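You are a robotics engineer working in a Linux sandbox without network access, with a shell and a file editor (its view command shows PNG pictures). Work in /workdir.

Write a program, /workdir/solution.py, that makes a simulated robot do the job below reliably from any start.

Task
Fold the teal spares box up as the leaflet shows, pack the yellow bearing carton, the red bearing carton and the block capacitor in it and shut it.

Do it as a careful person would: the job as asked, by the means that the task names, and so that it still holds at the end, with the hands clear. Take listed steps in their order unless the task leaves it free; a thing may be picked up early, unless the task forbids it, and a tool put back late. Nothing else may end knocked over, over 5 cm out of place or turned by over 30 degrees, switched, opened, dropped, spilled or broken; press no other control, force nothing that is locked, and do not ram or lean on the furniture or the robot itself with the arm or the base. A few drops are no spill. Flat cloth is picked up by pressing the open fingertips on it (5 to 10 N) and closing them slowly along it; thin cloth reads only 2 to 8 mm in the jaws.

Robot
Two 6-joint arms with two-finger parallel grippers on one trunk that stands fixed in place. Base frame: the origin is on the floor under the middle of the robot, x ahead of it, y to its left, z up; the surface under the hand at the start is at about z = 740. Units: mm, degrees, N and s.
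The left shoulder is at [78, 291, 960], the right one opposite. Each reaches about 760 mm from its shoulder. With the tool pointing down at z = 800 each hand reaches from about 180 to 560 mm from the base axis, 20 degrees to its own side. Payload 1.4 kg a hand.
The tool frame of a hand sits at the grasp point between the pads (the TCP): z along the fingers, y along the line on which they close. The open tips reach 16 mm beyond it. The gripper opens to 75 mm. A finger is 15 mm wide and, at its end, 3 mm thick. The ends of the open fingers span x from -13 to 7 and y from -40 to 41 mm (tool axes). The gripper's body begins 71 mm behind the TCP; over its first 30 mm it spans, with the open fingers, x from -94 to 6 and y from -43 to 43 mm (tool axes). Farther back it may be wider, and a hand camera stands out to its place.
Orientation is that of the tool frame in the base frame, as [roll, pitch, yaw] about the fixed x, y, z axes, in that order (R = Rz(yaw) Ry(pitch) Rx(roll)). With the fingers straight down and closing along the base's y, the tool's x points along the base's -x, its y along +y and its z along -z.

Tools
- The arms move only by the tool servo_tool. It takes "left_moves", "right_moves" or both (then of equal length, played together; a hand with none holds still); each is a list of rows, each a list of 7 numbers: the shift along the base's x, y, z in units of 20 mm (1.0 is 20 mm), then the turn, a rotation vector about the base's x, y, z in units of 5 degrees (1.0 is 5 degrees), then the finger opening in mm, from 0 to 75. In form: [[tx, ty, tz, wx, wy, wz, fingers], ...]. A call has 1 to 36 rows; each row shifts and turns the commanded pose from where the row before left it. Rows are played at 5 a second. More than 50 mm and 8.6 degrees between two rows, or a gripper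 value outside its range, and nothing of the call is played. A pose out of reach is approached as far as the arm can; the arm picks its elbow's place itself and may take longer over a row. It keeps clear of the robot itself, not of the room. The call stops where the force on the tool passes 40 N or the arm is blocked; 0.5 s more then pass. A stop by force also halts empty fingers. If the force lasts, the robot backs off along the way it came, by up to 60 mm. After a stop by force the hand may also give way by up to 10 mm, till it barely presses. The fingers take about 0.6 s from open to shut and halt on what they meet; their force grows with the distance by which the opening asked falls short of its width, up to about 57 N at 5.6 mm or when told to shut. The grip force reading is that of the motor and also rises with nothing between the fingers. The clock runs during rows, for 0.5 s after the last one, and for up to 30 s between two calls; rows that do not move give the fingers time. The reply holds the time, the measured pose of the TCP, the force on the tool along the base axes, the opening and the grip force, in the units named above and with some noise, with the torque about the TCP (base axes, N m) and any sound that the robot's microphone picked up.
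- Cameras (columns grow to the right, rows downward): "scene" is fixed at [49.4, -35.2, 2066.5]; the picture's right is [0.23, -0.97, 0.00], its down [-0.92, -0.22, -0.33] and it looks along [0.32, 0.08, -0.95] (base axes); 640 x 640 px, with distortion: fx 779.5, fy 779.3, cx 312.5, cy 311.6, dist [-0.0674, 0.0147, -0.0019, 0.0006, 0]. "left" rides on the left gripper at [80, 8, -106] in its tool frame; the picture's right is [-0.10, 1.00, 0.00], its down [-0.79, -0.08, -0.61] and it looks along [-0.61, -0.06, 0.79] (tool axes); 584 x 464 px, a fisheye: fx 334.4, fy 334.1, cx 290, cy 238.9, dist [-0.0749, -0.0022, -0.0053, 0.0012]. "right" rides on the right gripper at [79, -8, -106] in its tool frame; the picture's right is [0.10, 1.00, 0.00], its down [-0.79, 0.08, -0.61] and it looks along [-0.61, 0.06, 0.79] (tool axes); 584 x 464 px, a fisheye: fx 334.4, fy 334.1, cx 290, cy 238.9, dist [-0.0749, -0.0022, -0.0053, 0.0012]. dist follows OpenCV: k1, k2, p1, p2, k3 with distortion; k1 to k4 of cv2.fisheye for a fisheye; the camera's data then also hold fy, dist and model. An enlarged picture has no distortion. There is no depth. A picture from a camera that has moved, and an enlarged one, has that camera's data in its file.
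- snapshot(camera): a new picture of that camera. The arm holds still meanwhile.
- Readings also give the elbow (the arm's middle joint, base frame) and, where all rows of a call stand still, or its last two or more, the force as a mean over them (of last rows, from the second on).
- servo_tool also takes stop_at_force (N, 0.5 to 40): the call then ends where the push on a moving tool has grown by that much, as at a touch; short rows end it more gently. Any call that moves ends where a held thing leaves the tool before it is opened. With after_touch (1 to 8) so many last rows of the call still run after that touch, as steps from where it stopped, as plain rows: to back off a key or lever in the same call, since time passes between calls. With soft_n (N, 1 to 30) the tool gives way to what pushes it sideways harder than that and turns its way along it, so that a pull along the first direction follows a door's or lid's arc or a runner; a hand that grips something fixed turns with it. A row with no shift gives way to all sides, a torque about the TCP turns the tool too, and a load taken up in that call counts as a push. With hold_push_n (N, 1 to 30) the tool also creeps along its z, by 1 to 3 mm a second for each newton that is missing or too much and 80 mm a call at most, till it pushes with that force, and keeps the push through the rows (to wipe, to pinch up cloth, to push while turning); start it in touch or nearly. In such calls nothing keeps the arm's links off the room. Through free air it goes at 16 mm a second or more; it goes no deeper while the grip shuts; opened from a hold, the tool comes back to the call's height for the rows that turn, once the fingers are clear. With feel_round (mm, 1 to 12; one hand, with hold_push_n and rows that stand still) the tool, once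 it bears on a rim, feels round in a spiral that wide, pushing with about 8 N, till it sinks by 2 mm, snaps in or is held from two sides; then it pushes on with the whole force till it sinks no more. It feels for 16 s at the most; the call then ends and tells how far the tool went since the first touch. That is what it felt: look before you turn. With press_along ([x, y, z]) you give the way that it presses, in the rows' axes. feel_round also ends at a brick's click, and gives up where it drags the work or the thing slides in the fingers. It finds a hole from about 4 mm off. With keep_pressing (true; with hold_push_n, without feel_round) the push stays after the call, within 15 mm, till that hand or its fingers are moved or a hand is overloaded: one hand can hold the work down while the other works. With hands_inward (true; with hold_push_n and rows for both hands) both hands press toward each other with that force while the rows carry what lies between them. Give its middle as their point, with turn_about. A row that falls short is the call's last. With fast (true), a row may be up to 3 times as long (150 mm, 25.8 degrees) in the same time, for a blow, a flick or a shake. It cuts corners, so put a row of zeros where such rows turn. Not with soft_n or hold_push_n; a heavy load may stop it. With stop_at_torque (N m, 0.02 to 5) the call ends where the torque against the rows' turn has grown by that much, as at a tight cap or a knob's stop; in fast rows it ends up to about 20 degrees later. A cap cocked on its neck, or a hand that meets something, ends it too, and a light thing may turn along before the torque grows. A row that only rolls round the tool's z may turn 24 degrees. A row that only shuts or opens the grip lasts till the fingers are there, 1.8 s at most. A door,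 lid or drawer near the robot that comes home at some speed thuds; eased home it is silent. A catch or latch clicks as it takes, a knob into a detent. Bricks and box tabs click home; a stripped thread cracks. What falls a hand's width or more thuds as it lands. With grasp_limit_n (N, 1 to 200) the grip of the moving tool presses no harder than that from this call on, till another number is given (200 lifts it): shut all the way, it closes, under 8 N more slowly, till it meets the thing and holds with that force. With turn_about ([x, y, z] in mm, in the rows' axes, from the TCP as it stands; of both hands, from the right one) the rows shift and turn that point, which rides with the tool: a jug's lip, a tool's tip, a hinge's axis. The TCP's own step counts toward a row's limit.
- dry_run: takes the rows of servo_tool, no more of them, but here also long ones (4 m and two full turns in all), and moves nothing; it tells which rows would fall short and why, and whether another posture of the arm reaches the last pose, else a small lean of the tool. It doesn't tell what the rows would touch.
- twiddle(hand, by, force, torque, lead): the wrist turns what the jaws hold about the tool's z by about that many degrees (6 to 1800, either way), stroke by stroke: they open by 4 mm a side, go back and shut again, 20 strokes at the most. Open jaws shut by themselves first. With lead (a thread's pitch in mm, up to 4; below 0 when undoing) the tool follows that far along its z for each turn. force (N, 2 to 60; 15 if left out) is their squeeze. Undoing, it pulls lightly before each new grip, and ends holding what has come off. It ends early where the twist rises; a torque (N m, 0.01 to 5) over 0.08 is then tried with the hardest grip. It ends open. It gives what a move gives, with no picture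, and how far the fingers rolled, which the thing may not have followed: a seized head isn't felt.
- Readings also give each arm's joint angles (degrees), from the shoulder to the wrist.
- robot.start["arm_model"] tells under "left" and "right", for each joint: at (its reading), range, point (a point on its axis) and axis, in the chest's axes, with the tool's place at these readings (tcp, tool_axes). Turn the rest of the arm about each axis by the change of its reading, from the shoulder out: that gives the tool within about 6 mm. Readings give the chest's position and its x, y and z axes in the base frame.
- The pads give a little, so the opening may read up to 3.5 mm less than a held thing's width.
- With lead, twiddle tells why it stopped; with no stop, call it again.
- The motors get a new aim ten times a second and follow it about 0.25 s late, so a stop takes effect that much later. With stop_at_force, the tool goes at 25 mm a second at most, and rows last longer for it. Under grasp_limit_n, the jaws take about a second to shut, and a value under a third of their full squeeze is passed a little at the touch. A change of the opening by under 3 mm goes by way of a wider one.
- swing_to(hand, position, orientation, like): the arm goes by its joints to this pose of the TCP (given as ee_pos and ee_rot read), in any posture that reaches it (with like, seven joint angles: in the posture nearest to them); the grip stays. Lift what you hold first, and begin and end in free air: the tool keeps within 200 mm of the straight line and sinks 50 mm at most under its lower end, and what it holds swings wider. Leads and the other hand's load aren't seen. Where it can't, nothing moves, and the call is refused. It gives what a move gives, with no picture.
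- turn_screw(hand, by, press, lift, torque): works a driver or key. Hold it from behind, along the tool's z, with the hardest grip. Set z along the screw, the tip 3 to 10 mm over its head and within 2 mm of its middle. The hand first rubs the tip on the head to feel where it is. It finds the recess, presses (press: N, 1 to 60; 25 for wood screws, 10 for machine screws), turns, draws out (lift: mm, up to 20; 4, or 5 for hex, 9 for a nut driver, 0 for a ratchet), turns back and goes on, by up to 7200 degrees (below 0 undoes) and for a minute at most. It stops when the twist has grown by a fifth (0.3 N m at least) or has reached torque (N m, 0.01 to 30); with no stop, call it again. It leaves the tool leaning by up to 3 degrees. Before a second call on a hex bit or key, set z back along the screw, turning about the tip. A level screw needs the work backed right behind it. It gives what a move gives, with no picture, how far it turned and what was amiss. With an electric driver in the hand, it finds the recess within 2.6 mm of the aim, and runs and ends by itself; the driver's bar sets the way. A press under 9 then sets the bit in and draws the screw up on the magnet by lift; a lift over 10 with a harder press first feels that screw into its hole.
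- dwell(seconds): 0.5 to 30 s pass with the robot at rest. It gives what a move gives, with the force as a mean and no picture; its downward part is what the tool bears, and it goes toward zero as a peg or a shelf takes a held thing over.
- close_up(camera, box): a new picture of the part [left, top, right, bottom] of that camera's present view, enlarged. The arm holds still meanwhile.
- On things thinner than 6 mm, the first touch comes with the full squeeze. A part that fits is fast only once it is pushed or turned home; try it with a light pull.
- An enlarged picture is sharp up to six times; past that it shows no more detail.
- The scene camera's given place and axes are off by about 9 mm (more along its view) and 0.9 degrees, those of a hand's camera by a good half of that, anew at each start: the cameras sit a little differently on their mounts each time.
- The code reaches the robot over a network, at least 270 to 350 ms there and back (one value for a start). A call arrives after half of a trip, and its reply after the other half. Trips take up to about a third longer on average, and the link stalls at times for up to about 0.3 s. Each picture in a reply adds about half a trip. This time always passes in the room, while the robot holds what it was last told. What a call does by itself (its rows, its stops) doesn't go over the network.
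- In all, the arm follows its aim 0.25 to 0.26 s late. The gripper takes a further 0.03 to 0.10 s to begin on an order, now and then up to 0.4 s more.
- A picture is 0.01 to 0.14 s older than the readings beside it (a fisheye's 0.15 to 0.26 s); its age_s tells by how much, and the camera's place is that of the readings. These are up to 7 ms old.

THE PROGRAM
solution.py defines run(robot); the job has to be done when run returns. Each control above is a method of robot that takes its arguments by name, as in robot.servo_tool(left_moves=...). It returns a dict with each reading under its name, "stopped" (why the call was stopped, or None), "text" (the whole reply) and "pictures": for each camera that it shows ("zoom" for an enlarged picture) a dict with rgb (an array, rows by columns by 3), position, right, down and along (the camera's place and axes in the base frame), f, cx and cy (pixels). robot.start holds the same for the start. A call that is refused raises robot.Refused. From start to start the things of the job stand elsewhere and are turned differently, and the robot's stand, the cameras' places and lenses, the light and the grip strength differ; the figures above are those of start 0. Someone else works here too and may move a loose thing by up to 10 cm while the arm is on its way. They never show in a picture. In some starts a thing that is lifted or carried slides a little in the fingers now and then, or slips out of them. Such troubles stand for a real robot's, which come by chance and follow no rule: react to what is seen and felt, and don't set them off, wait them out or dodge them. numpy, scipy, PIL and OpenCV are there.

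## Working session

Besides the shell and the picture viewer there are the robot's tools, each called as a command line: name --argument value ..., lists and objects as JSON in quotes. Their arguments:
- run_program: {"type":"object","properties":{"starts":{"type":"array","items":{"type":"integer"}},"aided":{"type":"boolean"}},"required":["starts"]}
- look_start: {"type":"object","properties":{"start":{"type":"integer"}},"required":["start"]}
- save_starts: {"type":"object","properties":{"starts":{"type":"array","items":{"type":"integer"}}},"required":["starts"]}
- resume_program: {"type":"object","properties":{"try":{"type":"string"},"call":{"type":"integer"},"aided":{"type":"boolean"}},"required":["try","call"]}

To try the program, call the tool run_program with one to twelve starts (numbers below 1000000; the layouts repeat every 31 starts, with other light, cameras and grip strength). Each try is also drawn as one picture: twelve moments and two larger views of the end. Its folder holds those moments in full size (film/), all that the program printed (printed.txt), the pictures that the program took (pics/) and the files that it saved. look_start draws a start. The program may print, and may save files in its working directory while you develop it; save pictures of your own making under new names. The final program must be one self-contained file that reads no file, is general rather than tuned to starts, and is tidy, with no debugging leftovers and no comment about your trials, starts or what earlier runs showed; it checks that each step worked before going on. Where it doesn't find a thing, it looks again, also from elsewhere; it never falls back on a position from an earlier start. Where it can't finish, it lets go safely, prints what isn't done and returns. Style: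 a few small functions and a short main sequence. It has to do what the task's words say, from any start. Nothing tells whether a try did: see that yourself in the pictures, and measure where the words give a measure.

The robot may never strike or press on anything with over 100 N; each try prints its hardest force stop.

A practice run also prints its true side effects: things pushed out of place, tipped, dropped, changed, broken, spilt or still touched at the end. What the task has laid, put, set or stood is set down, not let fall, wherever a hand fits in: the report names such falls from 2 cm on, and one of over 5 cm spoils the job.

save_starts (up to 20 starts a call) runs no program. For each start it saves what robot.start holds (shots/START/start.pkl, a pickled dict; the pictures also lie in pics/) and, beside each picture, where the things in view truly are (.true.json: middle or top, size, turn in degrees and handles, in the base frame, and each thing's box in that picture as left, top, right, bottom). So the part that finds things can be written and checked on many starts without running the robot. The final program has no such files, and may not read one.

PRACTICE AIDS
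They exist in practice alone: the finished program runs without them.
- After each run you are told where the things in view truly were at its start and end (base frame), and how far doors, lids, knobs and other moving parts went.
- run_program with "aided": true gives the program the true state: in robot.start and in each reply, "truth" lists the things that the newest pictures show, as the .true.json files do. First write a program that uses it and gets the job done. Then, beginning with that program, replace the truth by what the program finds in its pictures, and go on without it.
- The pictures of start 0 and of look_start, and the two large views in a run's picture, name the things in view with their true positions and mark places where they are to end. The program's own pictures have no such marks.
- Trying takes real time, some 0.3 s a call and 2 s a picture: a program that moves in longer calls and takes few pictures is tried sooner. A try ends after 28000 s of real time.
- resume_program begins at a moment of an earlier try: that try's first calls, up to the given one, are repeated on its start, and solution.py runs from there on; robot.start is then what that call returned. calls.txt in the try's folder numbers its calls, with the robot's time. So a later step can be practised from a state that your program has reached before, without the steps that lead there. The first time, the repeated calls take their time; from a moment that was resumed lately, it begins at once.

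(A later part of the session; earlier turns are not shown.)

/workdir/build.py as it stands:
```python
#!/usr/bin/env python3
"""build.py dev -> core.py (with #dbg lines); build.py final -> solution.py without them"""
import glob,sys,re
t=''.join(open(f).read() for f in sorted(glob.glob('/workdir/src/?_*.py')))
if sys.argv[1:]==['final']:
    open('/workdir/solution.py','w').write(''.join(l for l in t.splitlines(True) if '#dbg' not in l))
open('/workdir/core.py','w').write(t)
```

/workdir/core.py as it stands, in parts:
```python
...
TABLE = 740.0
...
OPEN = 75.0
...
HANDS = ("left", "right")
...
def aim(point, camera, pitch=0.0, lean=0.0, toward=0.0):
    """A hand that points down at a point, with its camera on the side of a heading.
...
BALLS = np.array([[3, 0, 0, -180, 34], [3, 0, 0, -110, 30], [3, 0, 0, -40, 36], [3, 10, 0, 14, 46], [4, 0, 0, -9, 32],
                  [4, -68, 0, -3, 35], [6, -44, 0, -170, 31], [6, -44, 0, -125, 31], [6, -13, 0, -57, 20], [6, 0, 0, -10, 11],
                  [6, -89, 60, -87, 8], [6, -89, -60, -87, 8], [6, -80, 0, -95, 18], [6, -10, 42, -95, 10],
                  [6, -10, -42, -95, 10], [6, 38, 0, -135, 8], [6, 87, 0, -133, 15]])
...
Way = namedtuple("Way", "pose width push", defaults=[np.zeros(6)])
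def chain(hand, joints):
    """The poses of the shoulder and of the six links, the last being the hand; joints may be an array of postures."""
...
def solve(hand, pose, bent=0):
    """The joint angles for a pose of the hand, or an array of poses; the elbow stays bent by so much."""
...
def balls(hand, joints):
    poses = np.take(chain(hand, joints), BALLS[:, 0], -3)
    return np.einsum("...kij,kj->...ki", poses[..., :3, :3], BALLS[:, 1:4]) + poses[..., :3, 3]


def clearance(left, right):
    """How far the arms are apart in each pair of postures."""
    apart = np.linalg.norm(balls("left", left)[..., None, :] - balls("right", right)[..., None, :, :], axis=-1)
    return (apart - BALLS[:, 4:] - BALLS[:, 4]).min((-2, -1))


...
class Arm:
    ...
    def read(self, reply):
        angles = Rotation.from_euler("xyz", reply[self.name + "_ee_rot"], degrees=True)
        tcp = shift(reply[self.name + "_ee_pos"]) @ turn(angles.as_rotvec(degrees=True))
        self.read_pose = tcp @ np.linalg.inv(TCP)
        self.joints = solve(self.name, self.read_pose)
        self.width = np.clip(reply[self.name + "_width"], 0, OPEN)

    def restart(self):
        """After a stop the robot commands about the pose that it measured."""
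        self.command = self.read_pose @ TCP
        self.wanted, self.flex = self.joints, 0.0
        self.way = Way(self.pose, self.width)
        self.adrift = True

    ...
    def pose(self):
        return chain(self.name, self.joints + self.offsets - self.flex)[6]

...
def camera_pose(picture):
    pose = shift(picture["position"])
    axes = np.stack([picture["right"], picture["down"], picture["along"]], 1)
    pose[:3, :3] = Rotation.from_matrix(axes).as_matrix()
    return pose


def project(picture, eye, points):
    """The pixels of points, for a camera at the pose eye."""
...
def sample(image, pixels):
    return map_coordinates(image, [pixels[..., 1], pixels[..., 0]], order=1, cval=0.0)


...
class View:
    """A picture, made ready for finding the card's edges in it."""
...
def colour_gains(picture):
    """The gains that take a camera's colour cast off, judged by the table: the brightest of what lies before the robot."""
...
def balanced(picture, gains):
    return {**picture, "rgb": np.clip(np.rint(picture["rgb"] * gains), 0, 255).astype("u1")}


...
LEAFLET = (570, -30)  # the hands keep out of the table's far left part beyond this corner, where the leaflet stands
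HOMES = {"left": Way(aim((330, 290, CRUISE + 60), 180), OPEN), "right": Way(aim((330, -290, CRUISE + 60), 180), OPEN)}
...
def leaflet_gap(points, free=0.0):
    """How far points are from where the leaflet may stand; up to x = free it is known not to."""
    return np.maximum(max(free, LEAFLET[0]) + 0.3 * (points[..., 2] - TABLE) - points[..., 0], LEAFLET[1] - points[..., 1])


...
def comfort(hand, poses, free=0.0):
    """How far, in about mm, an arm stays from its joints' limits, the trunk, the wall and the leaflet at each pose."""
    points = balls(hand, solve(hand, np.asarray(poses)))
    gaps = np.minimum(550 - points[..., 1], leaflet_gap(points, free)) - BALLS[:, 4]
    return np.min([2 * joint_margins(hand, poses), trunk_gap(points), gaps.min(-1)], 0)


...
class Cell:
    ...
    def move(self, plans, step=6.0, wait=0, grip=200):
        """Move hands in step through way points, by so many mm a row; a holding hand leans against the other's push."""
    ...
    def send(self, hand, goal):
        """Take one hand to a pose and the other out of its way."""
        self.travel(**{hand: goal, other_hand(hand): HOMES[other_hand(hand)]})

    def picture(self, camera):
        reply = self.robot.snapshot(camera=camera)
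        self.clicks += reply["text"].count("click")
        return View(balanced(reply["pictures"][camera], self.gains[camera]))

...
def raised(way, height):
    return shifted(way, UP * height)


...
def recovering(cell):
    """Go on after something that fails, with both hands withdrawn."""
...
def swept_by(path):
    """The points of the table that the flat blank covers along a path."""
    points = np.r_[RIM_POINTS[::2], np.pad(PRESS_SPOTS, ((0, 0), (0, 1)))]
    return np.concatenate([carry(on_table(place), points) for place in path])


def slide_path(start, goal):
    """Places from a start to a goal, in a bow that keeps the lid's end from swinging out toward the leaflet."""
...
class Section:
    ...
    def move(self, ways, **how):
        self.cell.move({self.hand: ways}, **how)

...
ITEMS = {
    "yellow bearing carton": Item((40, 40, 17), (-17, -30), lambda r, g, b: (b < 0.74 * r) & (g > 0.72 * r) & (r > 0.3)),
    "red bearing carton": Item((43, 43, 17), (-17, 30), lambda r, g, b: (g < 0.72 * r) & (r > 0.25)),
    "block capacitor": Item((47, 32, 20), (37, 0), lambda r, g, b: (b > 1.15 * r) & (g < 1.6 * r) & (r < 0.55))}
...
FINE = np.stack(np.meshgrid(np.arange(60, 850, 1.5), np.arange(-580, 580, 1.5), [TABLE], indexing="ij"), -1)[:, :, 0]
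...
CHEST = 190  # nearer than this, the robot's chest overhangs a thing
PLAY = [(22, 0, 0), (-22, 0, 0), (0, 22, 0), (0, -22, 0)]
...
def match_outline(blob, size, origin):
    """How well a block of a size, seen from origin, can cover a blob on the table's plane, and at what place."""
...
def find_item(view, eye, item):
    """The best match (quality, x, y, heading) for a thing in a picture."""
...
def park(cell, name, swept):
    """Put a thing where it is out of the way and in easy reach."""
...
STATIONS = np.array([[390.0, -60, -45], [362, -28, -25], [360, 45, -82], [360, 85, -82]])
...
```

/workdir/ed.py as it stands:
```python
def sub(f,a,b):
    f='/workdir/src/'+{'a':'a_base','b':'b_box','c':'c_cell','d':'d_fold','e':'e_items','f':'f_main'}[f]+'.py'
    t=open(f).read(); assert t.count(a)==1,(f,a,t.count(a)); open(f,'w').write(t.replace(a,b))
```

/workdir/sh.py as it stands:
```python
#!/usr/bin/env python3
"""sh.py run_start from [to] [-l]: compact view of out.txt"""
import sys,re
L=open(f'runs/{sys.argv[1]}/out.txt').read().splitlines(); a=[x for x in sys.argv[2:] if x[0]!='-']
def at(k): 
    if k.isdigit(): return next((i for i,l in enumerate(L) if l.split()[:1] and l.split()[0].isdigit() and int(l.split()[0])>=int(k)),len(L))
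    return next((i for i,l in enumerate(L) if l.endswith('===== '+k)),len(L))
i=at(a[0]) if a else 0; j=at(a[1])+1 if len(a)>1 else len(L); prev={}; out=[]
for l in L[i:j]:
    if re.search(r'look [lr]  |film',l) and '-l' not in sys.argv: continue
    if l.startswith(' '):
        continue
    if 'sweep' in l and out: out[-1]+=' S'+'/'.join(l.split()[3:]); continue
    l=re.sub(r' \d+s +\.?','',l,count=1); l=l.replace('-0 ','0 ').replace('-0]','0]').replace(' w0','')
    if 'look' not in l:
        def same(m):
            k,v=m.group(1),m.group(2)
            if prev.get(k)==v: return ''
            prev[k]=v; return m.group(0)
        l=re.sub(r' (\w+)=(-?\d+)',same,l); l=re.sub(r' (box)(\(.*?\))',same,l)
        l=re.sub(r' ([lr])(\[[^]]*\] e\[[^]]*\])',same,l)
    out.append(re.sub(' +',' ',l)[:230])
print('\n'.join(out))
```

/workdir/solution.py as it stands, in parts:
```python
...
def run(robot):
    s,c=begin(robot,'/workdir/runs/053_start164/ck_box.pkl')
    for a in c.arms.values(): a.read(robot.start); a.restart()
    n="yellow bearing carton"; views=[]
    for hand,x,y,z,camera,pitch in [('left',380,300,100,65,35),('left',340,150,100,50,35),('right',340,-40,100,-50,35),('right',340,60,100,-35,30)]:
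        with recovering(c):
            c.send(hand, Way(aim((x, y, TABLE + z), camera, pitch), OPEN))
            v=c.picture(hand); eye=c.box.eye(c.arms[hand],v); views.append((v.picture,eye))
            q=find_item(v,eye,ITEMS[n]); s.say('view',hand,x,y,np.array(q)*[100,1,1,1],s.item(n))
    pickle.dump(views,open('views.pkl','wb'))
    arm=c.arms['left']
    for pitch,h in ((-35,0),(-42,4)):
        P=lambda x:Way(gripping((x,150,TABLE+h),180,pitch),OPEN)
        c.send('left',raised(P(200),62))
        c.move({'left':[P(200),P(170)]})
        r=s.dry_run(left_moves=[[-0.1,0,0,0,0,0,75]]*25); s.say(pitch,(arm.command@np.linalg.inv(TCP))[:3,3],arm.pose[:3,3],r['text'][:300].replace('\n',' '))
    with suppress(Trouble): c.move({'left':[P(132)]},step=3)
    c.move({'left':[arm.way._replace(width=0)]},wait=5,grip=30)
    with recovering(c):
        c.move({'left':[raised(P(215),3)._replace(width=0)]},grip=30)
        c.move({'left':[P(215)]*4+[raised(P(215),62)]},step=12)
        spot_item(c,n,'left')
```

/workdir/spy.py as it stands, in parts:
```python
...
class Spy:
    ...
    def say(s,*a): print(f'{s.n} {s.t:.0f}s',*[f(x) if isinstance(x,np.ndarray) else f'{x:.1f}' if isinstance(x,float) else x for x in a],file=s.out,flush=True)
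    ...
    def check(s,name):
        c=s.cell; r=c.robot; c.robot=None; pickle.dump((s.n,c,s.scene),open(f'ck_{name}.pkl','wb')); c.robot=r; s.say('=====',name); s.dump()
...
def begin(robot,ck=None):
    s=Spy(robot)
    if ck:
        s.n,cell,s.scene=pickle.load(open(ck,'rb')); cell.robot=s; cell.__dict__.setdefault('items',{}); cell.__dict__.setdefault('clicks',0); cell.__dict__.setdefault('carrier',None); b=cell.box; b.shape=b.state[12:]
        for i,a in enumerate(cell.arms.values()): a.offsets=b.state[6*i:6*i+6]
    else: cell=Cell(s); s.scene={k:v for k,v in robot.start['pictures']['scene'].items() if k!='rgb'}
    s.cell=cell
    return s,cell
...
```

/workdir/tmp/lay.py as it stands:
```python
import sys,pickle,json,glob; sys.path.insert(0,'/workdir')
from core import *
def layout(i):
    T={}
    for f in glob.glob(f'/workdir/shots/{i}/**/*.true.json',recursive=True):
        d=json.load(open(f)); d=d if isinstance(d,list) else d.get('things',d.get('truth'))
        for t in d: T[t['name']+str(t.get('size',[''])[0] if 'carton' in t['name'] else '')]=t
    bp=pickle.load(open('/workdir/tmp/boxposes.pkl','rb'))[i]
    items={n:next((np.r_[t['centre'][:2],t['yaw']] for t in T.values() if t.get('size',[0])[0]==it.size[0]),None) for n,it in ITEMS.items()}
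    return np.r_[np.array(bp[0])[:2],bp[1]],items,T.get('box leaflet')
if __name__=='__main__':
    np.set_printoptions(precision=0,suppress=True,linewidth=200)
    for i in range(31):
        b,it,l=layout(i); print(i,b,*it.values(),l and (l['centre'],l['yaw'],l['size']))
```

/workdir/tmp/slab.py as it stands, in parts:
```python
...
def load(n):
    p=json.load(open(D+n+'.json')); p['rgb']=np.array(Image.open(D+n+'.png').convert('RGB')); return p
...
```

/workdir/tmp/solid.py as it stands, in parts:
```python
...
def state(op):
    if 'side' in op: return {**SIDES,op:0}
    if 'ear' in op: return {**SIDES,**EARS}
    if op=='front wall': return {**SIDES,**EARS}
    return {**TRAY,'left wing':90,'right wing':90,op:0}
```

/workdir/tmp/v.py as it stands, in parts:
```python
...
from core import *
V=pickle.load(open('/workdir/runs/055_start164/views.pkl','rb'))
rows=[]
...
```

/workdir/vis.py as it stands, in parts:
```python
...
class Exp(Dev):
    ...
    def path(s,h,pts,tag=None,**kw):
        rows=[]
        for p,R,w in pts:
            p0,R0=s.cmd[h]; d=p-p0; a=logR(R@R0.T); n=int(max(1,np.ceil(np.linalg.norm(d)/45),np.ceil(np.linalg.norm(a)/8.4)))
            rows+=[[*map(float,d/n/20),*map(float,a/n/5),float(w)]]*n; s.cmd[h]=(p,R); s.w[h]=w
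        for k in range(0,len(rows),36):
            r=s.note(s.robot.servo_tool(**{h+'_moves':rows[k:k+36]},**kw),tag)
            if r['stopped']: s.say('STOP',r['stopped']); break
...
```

View /workdir/tmp/a.png

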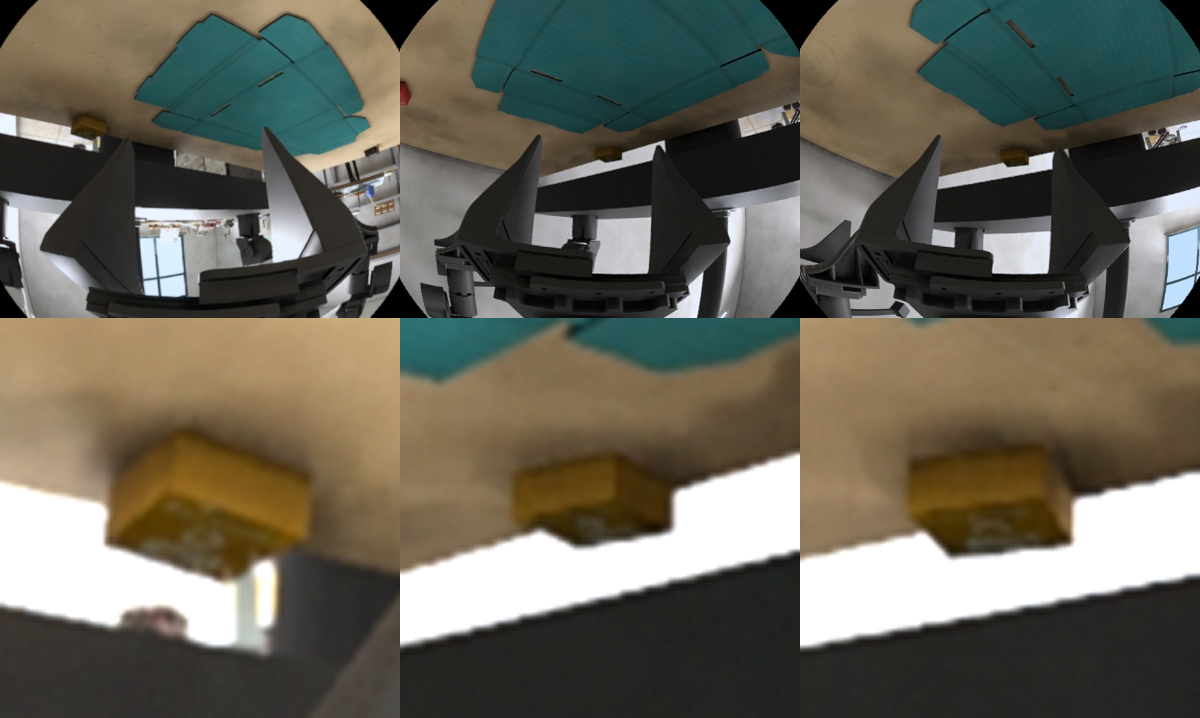

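```bash
cd /workdir; cat > tmp/v2.py <<'E'
import sys,pickle; sys.path.insert(0,'/workdir')
from core import *
np.set_printoptions(precision=0,suppress=True,linewidth=200)
V=pickle.load(open('/workdir/runs/055_start164/views.pkl','rb'))
item=ITEMS["yellow bearing carton"]
for p,eye in V:
    view=View(p)
    rgb = cv2.GaussianBlur(view.picture["rgb"].astype("f4"), (0, 0), 0.7)
    coloured = item.colour(*np.moveaxis(rgb / view.table, -1, 0))
    pixels = project(view.picture, eye, FINE)
    mask = cv2.morphologyEx((sample(coloured * view.lit, pixels) > 0.5).astype("u1"), cv2.MORPH_CLOSE, np.ones((5, 5)))
    mask = cv2.morphologyEx(mask, cv2.MORPH_OPEN, np.ones((3, 3)))
    blue = sample(rgb[..., 2], pixels)
    backdrop = sample((view.card | (view.teal < -0.1)) & ~coloured, pixels)
    for contour in cv2.findContours(mask, cv2.RETR_LIST, cv2.CHAIN_APPROX_SIMPLE)[0]:
        hull = cv2.convexHull(contour)
        if cv2.contourArea(hull)<200: continue
        whole = (hull > 0).all() and (hull < np.subtract(mask.shape[::-1], 1)).all()
        inside = cv2.fillConvexPoly(np.zeros_like(mask), hull, 1)
        around = cv2.dilate(inside, np.ones((15, 15))) > cv2.dilate(inside, np.ones((5, 5)))
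        dark, bright = np.percentile(blue[cv2.erode(inside, np.ones((7, 7))) > 0], [15, 95])
        print(whole,cv2.contourArea(hull),round(backdrop[around].mean(),2),round(mask[inside > 0].mean(),2),dark,bright,np.array(match_outline(FINE[hull[:, 0, 1], hull[:, 0, 0], :2].astype("f4"), item.size, eye[:3, 3]))*[100,1,1,1])
    print([ (np.array(find_item(view,eye,i))*[100,1,1,1]) for i in ITEMS.values()])
# coverage of candidate lookouts (left hand)
import pickle
n,cell,_=pickle.load(open('/workdir/runs/053_start164/ck_box.pkl','rb'))
p=V[0][0]; g=View(p); fing=np.zeros((464,584),'u1')
cv2.fillPoly(fing,[np.array([(185,200),(55,365),(125,430),(125,464),(470,464),(540,365),(388,183),(405,400),(200,420)])],1); fing=cv2.dilate(fing,np.ones((41,41)))
ok=(cv2.erode(g.lit,np.ones((31,31)),borderValue=0)>0)&(fing==0)
ys=np.arange(-420,421,20)
for l in [(340,150,100,50,35),(340,-60,100,35,30),(340,-60,100,30,40),(340,0,100,25,42),(300,380,100,95,35),(280,400,100,100,25),(320,200,100,55,40),(340,100,100,45,42),(330,-80,100,20,42)]:
    P=aim((l[0],l[1],TABLE+l[2]),l[3],l[4]); j=solve('left',P)
    px=project(p,P@cell.arms['left'].lens,np.c_[ys*0+140,ys,ys*0+750])
    print(l,j,comfort('left',[P]),int(clearance(j,solve('right',HOMES['right'].pose))),int((balls('left',j)[:,2]-BALLS[:,4]).min()-740),''.join('#' if o>.5 else '.' for o in sample(ok*1.0,px)))
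E
python3 tmp/v2.py
```

```text
True 1596.0 0.6 0.9 6.579848980903626 25.983341598510744 [ 89. 136. 151. 171.]
[array([ 89., 136., 151., 171.]), array([0, 0, 0, 0]), array([0, 0, 0, 0])]
True 1531.0 0.66 0.89 4.479191303253174 11.981038093566895 [ 76. 149. 138.  27.]
[array([0, 0, 0, 0]), array([ 46., 528., 195., 162.]), array([0, 0, 0, 0])]
True 1373.5 0.6 0.96 3.7649091482162476 14.854960918426514 [ 82. 143. 147. 162.]
[array([0, 0, 0, 0]), array([0, 0, 0, 0]), array([0, 0, 0, 0])]
(340, 150, 100, 50, 35) [-17.  25.  91.  79.  32. 118.] [-1.] 311 97 ........#################...#########......
(340, -60, 100, 35, 30) [-46.  49.  50.  87.  30. 101.] [27.] 103 97 ......############...########..............
(340, -60, 100, 30, 40) [-42.  57.  38.  99.  38. 113.] [1.] 111 96 ........##########...#########.............
(340, 0, 100, 25, 42) [-36.  52.  49. 102.  36. 127.] [-19.] 166 96 #####.......##########..##########.........
(300, 380, 100, 95, 35) [ 32.  14. 107.  77.  31. 122.] [-11.] 579 97 #############..................############
(280, 400, 100, 100, 25) [ 33.   6. 114.  70.  23. 115.] [2.] 585 98 ..................................#########
(320, 200, 100, 55, 40) [ -6.  22.  98.  82.  34. 126.] [-18.] 373 96 ........###################..#########.....
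(340, 100, 100, 45, 42) [-22.  33.  81.  85.  38. 120.] [-6.] 269 96 .........###############.##########........
(330, -80, 100, 20, 42) [-45.  77.   0. 124.  37. 123.] [-48.] 92 96 #####.....#####################............
```

```bash
cd /workdir; python3 - <<'E'
from ed import sub
sub('e','''# Where the left hand looks round from: x, y, the camera's heading and the pitch. The right one mirrors it.
LOOKOUTS = [(330, 290, 180, 0), (460, 160, 200, 15), (260, 210, 180, -10), (540, 310, 180, 30), (500, 260, 220, 15), (500, 360, 140, 15),
            (420, 410, 120, 0), (300, 260, 220, 15), (300, 340, 90, 0), (290, 150, 55, 0), (290, -40, 40, -5)]''',
'''# Where the left hand looks round from: x, y, the height, the camera's heading and the pitch. The right one mirrors it.
LOOKOUTS = [(330, 290, 160, 180, 0), (460, 160, 160, 200, 15), (260, 210, 160, 180, -10), (540, 310, 160, 180, 30),
            (500, 260, 160, 220, 15), (500, 360, 160, 140, 15), (420, 410, 160, 120, 0), (300, 260, 160, 220, 15),
            (330, 150, 90, 52, 28), (330, 270, 90, 76, 20), (280, 400, 90, 104, 20), (340, -60, 90, 35, 30)]''')
sub('e','''    for x, y, camera, pitch in LOOKOUTS:''','''    for x, y, height, camera, pitch in LOOKOUTS:''')
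sub('e','aim((x, sign * y, TABLE + 160), sign * camera, pitch)','aim((x, sign * y, TABLE + height), sign * camera, pitch)')
sub('e','bright > 1.6 * dark + 10:','bright > 1.6 * dark + min(dark, 10):')
sub('e','''for far in (x + 8, CHEST + 50))
    cell.send(hand, raised(outside, 62))
    with suppress(Trouble):
        cell.move({hand: [outside, inside]})
    cell.move({hand: [cell.arms[hand].way._replace(width=0)]}, wait=5, grip=30)
    with suppress(Trouble):
        cell.move({hand: [raised(outside, 3)._replace(width=0)]}, grip=30)
    cell.move({hand: [outside] * 4 + [raised(outside, 62)]}, step=12)
''','''for far in (max(x - 15, 130), CHEST + 30))
    cell.send(hand, raised(outside, 62))
    for ways in ([outside, inside, inside], [inside._replace(width=0)] * 6, [raised(outside, 3)._replace(width=0)]):
        with suppress(Trouble):
            cell.move({hand: ways}, grip=30)
    cell.move({hand: [outside] * 4 + [raised(outside, 62)]}, step=12)
''')
E
./build.py; grep -n "LOOKOUTS" tmp/*.py | cut -c1-100; cat > solution.py <<'E'
import sys; sys.path.insert(0,'/workdir')
from spy import *
def run(robot):
    s,c=begin(robot,'/workdir/runs/053_start164/ck_box.pkl')
    for a in c.arms.values(): a.read(robot.start); a.restart()
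    n="yellow bearing carton"
    c.items={"red bearing carton":np.array([538,162,14.]),"block capacitor":np.array([430,-473,19.])}
    places=STATIONS[:3]
    legs = [slide_path(*leg)[::2] for leg in zip([c.box.place, *places], places)]
    swept = swept_by(np.concatenate(legs + [places + play for play in PLAY]))
    for x, y, z, camera, pitch in LOOKOUTS[7:]:
        for hand, sign in zip(HANDS, (1, -1)):
            with recovering(c):
                c.send(hand, Way(aim((x, sign * y, TABLE + z), sign * camera, pitch), OPEN))
                v=c.picture(hand); eye=c.box.eye(c.arms[hand],v)
                q=find_item(v,eye,ITEMS[n]); s.say('view',hand,x,y,*[np.array(find_item(v,eye,i))*[100,1,1,1] for i in ITEMS.values()])
                if q[0]>.7 and n not in c.items: c.items[n]=np.array(q[1:])
    with recovering(c): park(c,n,swept)
    s.check('p')
E
```

```text
tmp/look2.py:21:    print('old',np.mean(sum(cov(l) for l in LOOKOUTS)>0))
tmp/look2.py:29:    print(len(cands)); tot=cov(LOOKOUTS[0])
```

resume_program --try "052_start164" --call 52 --aided true

```text
start 164: the program ran to its end; ended at 208 s after 44 calls; force stops 1, the hardest at 40 N; side effects: none; picture: runs/056_start164/film.png
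truly, at the start (base frame, mm): teal spares box middle [306.0, -44.0, 741.0], turned -174.0 degrees; bearing carton middle [220.0, 192.0, 748.0], turned -89.0 degrees; teal spares box inside top [306.0, -45.0, 743.0], turned -174.0 degrees; bearing carton middle [538.0, 162.0, 748.0], turned 14.0 degrees; block capacitor middle [430.0, -473.0, 750.0], turned 19.0 degrees; teal spares box front wall middle [296.0, 52.0, 741.0], turned to -0.0 degrees (shut 90.0, open 0.0); teal spares box wall top middle [293.0, 79.0, 741.0], turned to -0.0 degrees (shut 90.0, open 0.0); teal spares box inner wall middle [290.0, 106.0, 741.0], turned to 0.0 degrees (shut 90.0, open 0.0); teal spares box right front ear middle [196.0, 43.0, 741.0], turned to -0.0 degrees (shut 90.0, open 0.0); teal spares box lid middle [325.0, -229.0, 741.0], turned to 0.0 degrees (shut 90.0, open 0.0); teal spares box back wall middle [316.0, -139.0, 741.0], turned to -0.0 degrees (shut 90.0, open 0.0); teal spares box right side middle [206.0, -54.0, 741.0], turned to -0.0 degrees (shut 90.0, open 0.0); teal spares box left lid wing middle [415.0, -223.0, 741.0], turned to 0.0 degrees (shut 90.0, open 0.0); teal spares box left front ear middle [396.0, 64.0, 741.0], turned to -0.0 degrees (shut 90.0, open 0.0); teal spares box left back ear middle [416.0, -128.0, 741.0], turned to 0.0 degrees (shut 90.0, open 0.0); teal spares box right lid wing middle [236.0, -241.0, 741.0], turned to 0.0 degrees (shut 90.0, open 0.0)
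truly, at the end (base frame, mm): teal spares box middle [306.0, -44.0, 741.0], turned -174.0 degrees; bearing carton middle [308.0, 320.0, 748.0], turned -86.0 degrees; teal spares box inside top [306.0, -45.0, 743.0], turned -174.0 degrees; bearing carton middle [538.0, 162.0, 748.0], turned 14.0 degrees; block capacitor middle [430.0, -473.0, 750.0], turned 19.0 degrees; teal spares box lid flap middle [334.0, -314.0, 741.0], turned to 0.0 degrees (shut 90.0, open 0.0); teal spares box lid middle [325.0, -229.0, 741.0], turned to 0.0 degrees (shut 90.0, open 0.0); teal spares box right lid wing middle [236.0, -241.0, 741.0], turned to 0.0 degrees (shut 90.0, open 0.0); teal spares box left lid wing middle [415.0, -223.0, 741.0], turned to 0.0 degrees (shut 90.0, open 0.0); teal spares box back wall middle [316.0, -139.0, 741.0], turned to -0.0 degrees (shut 90.0, open 0.0); teal spares box inner wall middle [290.0, 106.0, 741.0], turned to 0.0 degrees (shut 90.0, open 0.0); teal spares box right back ear middle [216.0, -149.0, 741.0], turned to 0.0 degrees (shut 90.0, open 0.0); teal spares box left back ear middle [416.0, -128.0, 741.0], turned to 0.0 degrees (shut 90.0, open 0.0); teal spares box wall top middle [293.0, 79.0, 741.0], turned to -0.0 degrees (shut 90.0, open 0.0); teal spares box front wall middle [296.0, 52.0, 741.0], turned to -0.0 degrees (shut 90.0, open 0.0); teal spares box left front ear middle [396.0, 64.0, 741.0], turned to -0.0 degrees (shut 90.0, open 0.0)
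truly, parts that move: teal spares box front wall turns from 90 (shut) to 0 (open) degrees: -0 at the start, -0 to -0 on the way, -0 at the end; teal spares box wall top turns from 90 (shut) to 0 (open) degrees: -0 at the start, -0 to -0 on the way, -0 at the end; teal spares box inner wall turns from 90 (shut) to 0 (open) degrees: 0 at the start, 0 to 0 on the way, 0 at the end; teal spares box right front ear turns from 90 (shut) to 0 (open) degrees: -0 at the start, -0 to -0 on the way, -0 at the end; teal spares box lid turns from 90 (shut) to 0 (open) degrees: 0 at the start, 0 to 0 on the way, 0 at the end; teal spares box back wall turns from 90 (shut) to 0 (open) degrees: -0 at the start, -0 to -0 on the way, -0 at the end; teal spares box right side turns from 90 (shut) to 0 (open) degrees: -0 at the start, -0 to -0 on the way, -0 at the end; teal spares box left lid wing turns from 90 (shut) to 0 (open) degrees: 0 at the start, 0 to 0 on the way, 0 at the end
```

```bash
cd /workdir; ./sh.py 056_start164 | grep -v "^[0-9]* [lr]\[.* [lr]\[" | cut -c1-170 | head -50
```

```text
17view left 300 260 [0.0 0.0 0.0 0.0] [94.4 538.9 186.5 12.0] [0.0 0.0 0.0 0.0]
19view right 300 260 [0.0 0.0 0.0 0.0] [0.0 0.0 0.0 0.0] [0.0 0.0 0.0 0.0]
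21view left 330 150 [88.4 138.0 150.9 171.0] [0.0 0.0 0.0 0.0] [0.0 0.0 0.0 0.0]
23view right 330 150 [77.4 144.8 126.9 18.0] [70.3 525.7 186.4 78.0] [0.0 0.0 0.0 0.0]
25view left 330 270 [0.0 0.0 0.0 0.0] [88.0 534.7 188.3 21.0] [0.0 0.0 0.0 0.0]
27view right 330 270 [66.2 152.0 105.5 24.0] [61.9 528.6 140.7 66.0] [0.0 0.0 0.0 0.0]
28TROUBLE a move was stopped: stopped in row 17 (left hand): the force on the tool passed its limit at 40 N (the readings are from after the stop); the commanded pose is 
34view right 280 400 [0.0 0.0 0.0 0.0] [68.6 493.7 92.6 174.0] [92.0 448.5 -470.4 21.0]
36view left 340 -60 [0.0 0.0 0.0 0.0] [0.0 0.0 0.0 0.0] [0.0 0.0 0.0 0.0]
38view right 340 -60 [74.0 145.8 148.9 51.0] [0.0 0.0 0.0 0.0] [0.0 0.0 0.0 0.0]
40 l[-214 -137 9] e[3 20 0] w75 left hand out of reach, approached as far as the arm can: row 23 (row 23: the arm would meet the robot's body; short by 3.0 mm and 0.0 deg
40: [216.3, 189.2, 1160.5]
left hand out of reach, approached as far as the arm can: row 23 (row 23: the arm would meet the robot's body; short by 3.0 mm and 0.0 degrees)
right_ee_pos: [318.1, -290.2, 9
41 l[-214 -138 10] e[3 20 1] w45 left hand out of reach, approached as far as the arm can: row 1 (row 1: the arm would meet the robot's body; short by 5.0 mm and 0.0 degr
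41: [217.4, 191.5, 1161.9]
left hand out of reach, approached as far as the arm can: row 1 (row 1: the arm would meet the robot's body; short by 5.0 mm and 0.0 degrees)
right_ee_pos: [318.0, -290.3, 900
42 l[-200 -66 12] e[3 2 0] w40 
43 l[-201 -67 71] e[2 1 0] w75 
44spot yellow bearing carton left 92.2 [202.8 151.9 171.0] [201 146 748 77 0]
44move yellow bearing carton left -24 77.5 [300.0 330.0 746.1]
48spot yellow bearing carton left 93.7 [202.8 151.2 81.0] [201 146 748 77 0]
49 l[-207 -87 31] e[-1 -1 -1] w75 
50 l[-207 -87 6] e[-1 -2 0] w75 
51 l[-207 -87 5] e[-1 -2 -1] w40 
52 l[-367 39 31] e[1 1 -1] w40 
53 l[-368 40 22] e[0 2 -2] w40 
54 l[-368 40 5] e[0 2 -1] w40 F[0 0 -3] 
55 l[-368 39 68] e[0 1 0] w52 
56 l[-369 39 69] e[-1 1 1] w75 w75 
57spot yellow bearing carton left 96.7 [303.4 331.6 6.0] [308 320 748 94 0]
57===== p
```

```bash
cd /workdir; grep "^28 " runs/056_start164/out.txt | head -1 | cut -c1-150; cat > tmp/wall.py <<'E'
import sys,pickle; sys.path.insert(0,'/workdir')
from core import *
from lay import layout
np.set_printoptions(precision=0,suppress=True,linewidth=200)
L,M=pickle.load(open('/workdir/runs/056_start164/log.pkl','rb')); n,c,_=pickle.load(open('/workdir/runs/053_start164/ck_box.pkl','rb'))
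for m in M:
    if m[0]==28 and m[1]=='left': print('stop: max y of balls',(balls('left',m[2]+c.box.state[:6])[:,1]+BALLS[:,4]))
o=[]
for i in range(31):
    st=pickle.load(open(f'/workdir/shots/{i}/start.pkl','rb')); r=[]
    for cam in ('scene','left'):
        p=st['pictures'][cam]; p=balanced(p,colour_gains(p)); v=View(p)
        G=np.stack(np.meshgrid(np.arange(280,560,10),np.arange(380,760,4.),[740.],indexing='ij'),-1)[:,:,0]
        t=(sample(v.teal,project(p,camera_pose(p),G))<-0.13).mean(0)
        k=np.nonzero(t>0.25)[0]; r.append(int(380+4*k.max()) if len(k) else 0)
    o.append((i,*r,int(max(v[1] for v in layout(i)[1].values()))))
print(*o)
for l in LOOKOUTS+[(300,240,90,262,10)]:
    P=aim((l[0],l[1],TABLE+l[2]),l[3],l[4]); j=solve('left',P); print(l,j,comfort('left',[P]),int((balls('left',j)[:,1]+BALLS[:,4]).max()))
E
cd tmp; python3 wall.py
```

```text
28 137s   . l[-398 11 110] e[42 -18 20] w75 r[249 -26 145] e[-0 0 0] w75 box(306,-44,0,-84,t0)  stopped in row 17 (left hand): the force on the tool p
stop: max y of balls [369. 390. 421. 449. 428. 457. 420. 401. 389. 371. 338. 308. 344. 408. 387. 454. 503.]
(0, 668, 576, 281) (1, 484, 480, 234) (2, 440, 484, 264) (3, 436, 440, 204) (4, 596, 560, 192) (5, 508, 512, 251) (6, 596, 576, 261) (7, 472, 572, 351) (8, 448, 520, 255) (9, 480, 488, 192) (10, 548, 532, 295) (11, 572, 564, 287) (12, 564, 516, 311) (13, 0, 540, 260) (14, 492, 496, 266) (15, 456, 492, 142) (16, 584, 564, 222) (17, 480, 484, 155) (18, 464, 544, 174) (19, 624, 584, 349) (20, 572, 588, 452) (21, 576, 600, 284) (22, 592, 592, 443) (23, 480, 488, 84) (24, 592, 588, 416) (25, 468, 528, 224) (26, 448, 444, 252) (27, 508, 484, 325) (28, 616, 564, 344) (29, 488, 508, 138) (30, 472, 500, 320)
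(330, 290, 160, 180, 0) [-2. 11. 94. 76. -0. -2.] [49.] 358
(460, 160, 160, 200, 15) [-20.  31.  66.  72. -10. -39.] [56.] 257
(260, 210, 160, 180, -10) [-18.   9.  99.  82.   3. -18.] [36.] 293
(540, 310, 160, 180, 30) [ 1. 28. 74. 49.  1.  1.] [72.] 378
(500, 260, 160, 220, 15) [ -6.  35.  58.  76. -11. -45.] [48.] 354
(500, 360, 160, 140, 15) [ 8. 36. 57. 77. 11. 47.] [46.] 451
(420, 410, 160, 120, 0) [11. 27. 72. 81. -0. 71.] [38.] 500
(300, 260, 160, 220, 15) [-10.  -8. 112.  66. -11. -49.] [67.] 354
(330, 150, 90, 52, 28) [-21.  20.  99.  70.  27. 109.] [15.] 274
(330, 270, 90, 76, 20) [ -2.  10. 111.  63.  20. 103.] [28.] 408
(280, 400, 90, 104, 20) [ 29.   4. 118.  64.  19. 106.] [12.] 538
(340, -60, 90, 35, 30) [-46.  50.  51.  85.  30. 101.] [31.] 125
(300, 240, 90, 262, 10) [-11.   3. 119.  59. -10. -93.] [47.] 328
```

```bash
cd /workdir; cat tmp/sim6.py; cd runs/052_start173/pics; ls *.png | sed -n 14,30p | tr '\n' ' '; for f in $(ls *.json | sed -n 14,30p); do python3 -c "
import json;d=json.load(open('$f'));print('$f',d['position'])"; done
```

```text
"""offline: whole job against the true leaflet"""
from sim1 import *
LF=pickle.load(open('/workdir/tmp/leaf.pkl','rb')); LF[1]=(751,179,-91); LF[18]=(800,200,-90); LF[2]=(672,197,-94)
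def wedge(i,off,P):
    x,y,a=LF[i]; q=carry(np.linalg.inv(on_table((x+off[0],y+off[1],a+90))),P)
    n=np.array([-265,193])/np.hypot(265,193); face=(q[:,0]+96.5)*n[0]+q[:,2]*n[1]
    d=np.stack([np.maximum(face,-96.5-q[:,0]),np.abs(q[:,1])-210],1)
    return np.linalg.norm(np.maximum(d,0),axis=1)+np.minimum(d.max(1),0)
seed=int(sys.argv[2]); 
for i in eval(sys.argv[1]):
    rng=np.random.default_rng(seed*100+i); c=make(i); t=time.time(); off=np.r_[rng.uniform(-10,22),rng.uniform(-15,15),0]*(seed>0)
    c.box.expect_place(c.box.place+off); c.items={k:v+off for k,v in c.items.items()}
    worst=[999,'']; blank=[999]; play=c.play; step=['']
    def play2(routes,grip=200):
        for h,ways in routes.items():
            prev=c.arms[h].way
            for w in ways:
                for u in line(prev,w,15):
                    j=solve(h,u.pose,17); g=wedge(i,off,balls(h,j))-BALLS[:,4]
                    half=u.width/2 if c.carrier!=h else 24
                    g2=wedge(i,off,carry(u.pose,[(0,half,0),(0,-half,0),(-15,half+8,-60),(-15,-half-8,-60),(0,0,0)]))-[5,5,18,18,30*(c.carrier==h)]
                    m=min(g.min(),g2.min())
                    if m<worst[0]: worst[:]=m,f"{step[0]} {h} {f(u.pose[:3,3],0)} {np.r_[g,g2].argmin()}"
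                prev=w
        play(routes,grip)
    c.play=play2; sp=core.slide_path
    def sl(cell,goal,real=slide):
        p=sp(cell.box.place,goal+[0,0,np.clip(0.2*wrap(goal[2]-cell.box.place[2]),-8,8)]); n,_=plan_stroke(cell,p); blank[0]=min(blank[0],wedge(i,off,swept_by(p[:n])).min()); real(cell,goal)
    core.slide=sl
    for h in HANDS: c.send(h,overlooking(h,carry(c.box.frame,(0,0,55))))
    c.robot.log=[]
    for _,fn,n in STEPS[1:]:
        step[0]=short(n)
        if n=='front wall': c.clicks=2
        if n=='flap': core.FLAPS['flap']=(*FLAPS['flap'][:-1],FLAP._replace(rest=61))
        try: fn(c,n)
        except (Trouble,Stuck) as e: c.robot.say('FAIL',n,e); break
    L=[re.sub(' +',' ',l).replace(' bearing carton','') for l in c.robot.log if re.search('!!|FAIL|TROUBLE|AGAIN|^move',l)]
    L=[l for l in L if not l.startswith('move') or float(l.split('[')[0].split()[-1])<20 or '-v' in sys.argv]
    print(i,f(off[:2],0),f'arm {worst[0]:.0f} {worst[1]} blank {blank[0]:.0f}',' | '.join(L)[:260],flush=True)
026_left.png 037_left.png 040_left.png 052_left.png 055_right.png 062_right.png 065_right.png 067_right.png 079_right.png 082_left.png 083_right.png 090_left.png 093_right.png 101_right.png 104_left.png 107_right.png 131_right.png 026_left.json [370.8, 236.8, 903.6]
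037_left.json [373.4, 292.4, 904.1]
040_left.json [448.6, 81.1, 852.3]
052_left.json [310.9, 351.4, 850.8]
055_right.json [590.2, -307.0, 832.0]
062_right.json [621.4, -346.8, 820.7]
065_right.json [585.5, -354.1, 820.8]
067_right.json [615.8, -343.8, 816.2]
079_right.json [405.9, -366.6, 823.4]
082_left.json [276.1, 29.2, 907.2]
083_right.json [213.3, -249.6, 898.3]
090_left.json [295.2, -41.5, 900.2]
093_right.json [265.7, -83.2, 918.5]
101_right.json [284.5, -62.9, 916.9]
104_left.json [306.1, -43.9, 902.4]
107_right.json [277.0, -171.1, 943.0]
131_right.json [303.4, -146.3, 950.9]
```

```bash
cd /workdir/tmp; python3 - <<'E'
t=open('sim6.py').read()
t=t.replace("worst=[999,''];","worst=[999,'']; wall=[0,''];")
t=t.replace("                    half=u.width","                    ys=np.r_[balls(h,j)[:,1]+BALLS[:,4],chain(h,j)[2,1,3]+45]\n                    if ys.max()>wall[0]: wall[:]=ys.max(),f'{step[0]} {f(u.pose[:3,3],0)} {ys.argmax()}'\n                    half=u.width")
t=t.replace("f'arm {worst[0]:.0f} {worst[1]} blank {blank[0]:.0f}'","f'leaf {worst[0]:.0f} blank {blank[0]:.0f} wall {EDGE[i]+20-wall[0]:.0f} {wall[0]:.0f} {wall[1]}'").replace("[:260]","[:130]")
t=t.replace("seed=int","EDGE=[576,480,484,440,560,512,576,572,520,488,532,564,516,540,496,492,564,484,544,584,588,600,592,488,588,528,444,484,564,508,500]\nseed=int")
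open('sim6.py','w').write(t)
E
nproc; for k in 0 1 2 3; do python3 sim6.py "range($k,31,4)" 0 > s6_$k.txt & done; wait; cat s6_?.txt | sort -n
```

```text
2
0 [0 -0] leaf 102 blank 7 wall 143 453 ybc [390 330 825] 16 
1 [0 0] leaf 127 blank 70 wall 47 453 ybc [300 330 825] 16 
2 [-0 -0] leaf 40 blank 27 wall 51 453 ybc [360 330 825] 16 
3 [-0 -0] leaf 80 blank 110 wall 7 453 rbc [300 330 825] 16  !! clear 72 margin 0 [310 -114 783] [516 -250 783] [-54 52 58 61 1 -54] [6 53 55 66 -0 6]
4 [0 0] leaf 41 blank 74 wall 156 424 ybc [450 300 825] 16 move red left 22 -10 [387 106 749]
5 [0 0] leaf 43 blank 15 wall 79 453 ybc [390 330 825] 16 
6 [0 -0] leaf 81 blank 98 wall 113 483 ybc [480 360 807] 16 
7 [0 0] leaf 148 blank 21 wall 139 453 ybc [360 330 825] 16 
8 [0 0] leaf 22 blank 71 wall 87 453 rbc [450 330 825] 16  !! clear 23 margin 0 [330 290 885] [-2 12 96 72 -0 -2]
9 [0 -0] leaf 32 blank 74 wall 55 453 ybc [300 330 825] 16 
10 [0 -0] leaf 53 blank 34 wall 41 511 ybc [480 390 758] 16 
11 [-0 -0] leaf 41 blank 91 wall 131 453 ybc [300 330 825] 16 move red left 22 -30 [387 106 749]
12 [-0 0] leaf 116 blank 28 wall 83 453 rbc [390 330 825] 16 
13 [0 0] leaf 23 blank 72 wall 107 453 rbc [390 330 825] 16 
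14 [0 -0] leaf 105 blank 134 wall 44 472 ybc [480 390 825] 10 
15 [0 0] leaf 63 blank 55 wall 59 453 rbc [360 330 825] 16 
16 [0 -0] leaf 95 blank 92 wall 131 453 ybc [300 330 825] 16 
17 [0 -0] leaf 42 blank 115 wall 104 400 lid [338 245 825] 16 
18 [0 0] leaf 78 blank 117 wall 35 529  [266 459 969] 5 
19 [0 0] leaf 71 blank 70 wall 93 511 ybc [480 390 758] 16 
20 [-0 -0] leaf 80 blank 150 wall 98 510 ybc [419 452 807] 5 
21 [0 0] leaf 79 blank 9 wall 196 424 rbc [450 300 825] 16 
22 [0 -0] leaf 55 blank 37 wall 125 487 rbc [542 443 764] 10 
23 [0 0] leaf 71 blank 45 wall 40 468  [296 401 951] 10 
24 [0 -0] leaf 95 blank 6 wall 103 505 ybc [390 416 795] 11 
25 [-0 -0] leaf 116 blank 93 wall 95 453 ybc [480 330 825] 16 
26 [0 -0] leaf 84 blank 36 wall 11 453 rbc [360 330 825] 16 
27 [0 -0] leaf 63 blank 68 wall 51 453 rbc [390 330 825] 16 
28 [0 0] leaf 99 blank 104 wall 128 456 ybc [466 344 825] 16 
29 [-0 0] leaf 124 blank 47 wall 128 400 lid [338 245 825] 16 
30 [-0 -0] leaf 80 blank 106 wall 96 424 ybc [450 300 825] 16 move red left 22 14 [387 106 749]
```

```bash
cd /workdir; python3 - <<'E'
from ed import sub
sub('c','''def comfort(hand, poses, free=0.0):
    """How far, in about mm, an arm stays from its joints' limits, the trunk, the wall and the leaflet at each pose."""
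    points = balls(hand, solve(hand, np.asarray(poses)))
    gaps = np.minimum(550 - points[..., 1], leaflet_gap(points, free)) - BALLS[:, 4]
''','''def comfort(hand, poses, x=0.0, y=0.0):
    """How far, in about mm, an arm stays from its joints' limits, the trunk, the wall and the leaflet at each pose.

    A thing that lies at x, y shows that there is room round it.
    """
    points = balls(hand, solve(hand, np.asarray(poses)))
    gaps = np.minimum(max(WALL, y + 90) - points[..., 1], leaflet_gap(points, (x + 45) * (y > LEAFLET[1]))) - BALLS[:, 4]
''')
sub('c','''HOMES = {''','''WALL = 465  # the room's wall may stand this far to the left
HOMES = {''')
sub('e',", (x + 45) * (y > LEAFLET[1])).min())",", x, y).min())")
sub('e','''(500, 360, 160, 140, 15), (420, 410, 160, 120, 0), (300, 260, 160, 220, 15),
            (330, 150, 90, 52, 28), (330, 270, 90, 76, 20), (280, 400, 90, 104, 20), (340, -60, 90, 35, 30)]''','''(500, 335, 160, 140, 15), (420, 335, 160, 120, 0), (300, 260, 160, 220, 15),
            (330, 150, 90, 52, 28), (330, 270, 90, 76, 20), (300, 240, 90, 262, 10), (340, -60, 90, 35, 30)]''')
E
./build.py; cd tmp; for k in 0 1; do python3 sim6.py "range($k,31,2)" 0 > s6_$k.txt & done; wait; cat s6_[01].txt | sort -n | cut -c1-170; cat look2.py | head -32
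```

```text
0 [0 -0] leaf 102 blank 7 wall 180 416 ybc [390 330 816] 11 
1 [0 0] leaf 127 blank 70 wall 83 417 ybc [300 330 825] 11 
2 [-0 -0] leaf 40 blank 27 wall 88 416 ybc [360 330 825] 11 
3 [-0 -0] leaf 80 blank 110 wall 43 417 rbc [300 330 825] 11  !! clear 72 margin 0 [310 -114 783] [516 -250 783] [-54 52 58 61 1 -54] [6 53 55 66 -0 6]
4 [0 0] leaf 41 blank 74 wall 156 424 ybc [450 300 825] 16 move red left 22 -10 [387 106 749]
5 [0 0] leaf 43 blank 15 wall 116 416 ybc [390 330 816] 11 
6 [0 -0] leaf 81 blank 98 wall 180 416 ybc [390 330 816] 11 
7 [0 0] leaf 148 blank 21 wall 161 431 rbc [508 351 784] 16 
8 [0 0] leaf 22 blank 71 wall 137 403 rbc [450 330 825] 10  !! clear 23 margin 0 [330 290 885] [-2 12 96 72 -0 -2]
9 [0 -0] leaf 32 blank 74 wall 91 417 ybc [300 330 825] 11 
10 [0 -0] leaf 53 blank 34 wall 123 429 rs [420 360 772] 10 
11 [-0 -0] leaf 41 blank 91 wall 144 440 ybc [300 330 825] 10 move red left 22 -30 [387 106 749]
12 [-0 0] leaf 116 blank 28 wall 132 404 rbc [390 330 816] 10 
13 [0 0] leaf 23 blank 72 wall 154 406 rs [390 330 772] 10 
14 [0 -0] leaf 105 blank 134 wall 92 424 rbc [450 300 825] 16 
15 [0 0] leaf 63 blank 55 wall 88 424 ybc [450 300 825] 16 
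16 [0 -0] leaf 95 blank 92 wall 160 424 rbc [450 300 825] 16 
17 [0 -0] leaf 42 blank 115 wall 104 400 lid [338 245 825] 16 
18 [0 0] leaf 78 blank 117 wall 35 529  [266 459 969] 5 
19 [0 0] leaf 66 blank 70 wall 170 434 ybc [510 360 825] 10 
20 [-0 -0] leaf 80 blank 150 wall 98 510 ybc [419 452 807] 5 
21 [0 0] leaf 79 blank 9 wall 196 424 rbc [450 300 825] 16 
22 [0 -0] leaf 55 blank 37 wall 125 487 rbc [542 443 764] 10 
23 [0 0] leaf 71 blank 45 wall 40 468  [296 401 951] 10 
24 [0 -0] leaf 95 blank 6 wall 125 483 ybc [390 416 808] 11 
25 [-0 -0] leaf 116 blank 93 wall 133 415 ybc [480 330 825] 11 
26 [0 -0] leaf 84 blank 36 wall 40 424 ybc [450 300 825] 16 
27 [0 -0] leaf 63 blank 68 wall 84 420 ybc [483 325 746] 16 
28 [0 0] leaf 103 blank 104 wall 146 438 ybc [466 344 825] 10 
29 [-0 0] leaf 124 blank 47 wall 128 400 lid [338 245 825] 16 
30 [-0 -0] leaf 80 blank 106 wall 96 424 ybc [450 300 825] 16 move red left 22 14 [387 106 749]
import sys; sys.path.insert(0,'/workdir')
from spy import *
import json
d='/workdir/runs/042_start139/pics/'
pic={**json.load(open(d+'000_right.json')),'rgb':cv2.imread(d+'000_right.png')[...,::-1]}
st=pickle.load(open('/workdir/shots/15/start.pkl','rb')); arm=Arm('right',st)
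free=np.zeros((464,584),'u1'); cv2.circle(free,(290,239),300,1,-1); free[:8]=0; free[:,:6]=0; free[:,-6:]=0
for poly in ([(195,182),(205,190),(192,335),(355,350),(358,200),(372,192),(490,345),(480,464),(60,464),(55,335)],): cv2.fillPoly(free,[np.array(poly)],0)
free=cv2.erode(free,np.ones((9,9)))
im=pic['rgb'][...,::-1].copy(); im[free==0]//=2; cv2.imwrite('/workdir/tmp/a.png',im)
G=np.stack(np.meshgrid(np.arange(190,790,15),np.arange(-540,500,15),[TABLE],indexing='ij'),-1).reshape(-1,3)
G=G[(G[:,0]<680)|(G[:,1]<0)]
C=np.array([(x,y,z) for x in (-32,0,32) for y in (-32,0,32) for z in (0,20)])
def seen(pose):
    eye=pose@arm.lens; px=project(pic,eye,G[:,None]+C); ok=(sample(free.astype('f4'),px)>.5).all(1)
    v=eye[:3,3]-G; dist=np.linalg.norm(v,axis=1)
    return ok&(dist<470)&(v[:,2]/dist>0.55)
def pose_of(l,sign): return aim((l[0],sign*l[1],TABLE+l[2]),sign*l[3],l[4])
def cov(l): return seen(pose_of(l,1))*1+seen(pose_of(l,-1))
if __name__=='__main__':
    print('old',np.mean(sum(cov(l) for l in LOOKOUTS)>0))
    cands=[]
    for l in product(range(260,620,40),range(60,460,50),(160,),range(100,261,20),(-20,-10,0,15,30,45)):
        ok=True
        for h,s in zip(HANDS,(1,-1)):
            p=pose_of(l,s); j=solve(h,p); o=solve(other_hand(h),HOMES[other_hand(h)].pose)
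            if comfort(h,[p])[0]<24 or (clearance(j,o) if s==1 else clearance(o,j))<45: ok=False
        if ok: cands.append((l,cov(l)))
    print(len(cands)); tot=cov(LOOKOUTS[0])
    for k in range(7):
        val=lambda t:np.interp(t,[0,1,2,3],[0,1,1.3,1.35]).sum()
        l,c=max(cands,key=lambda lc:val(tot+lc[1])); tot=tot+c; print(l,np.mean(tot>0).round(3),np.mean(tot>1).round(3))
```

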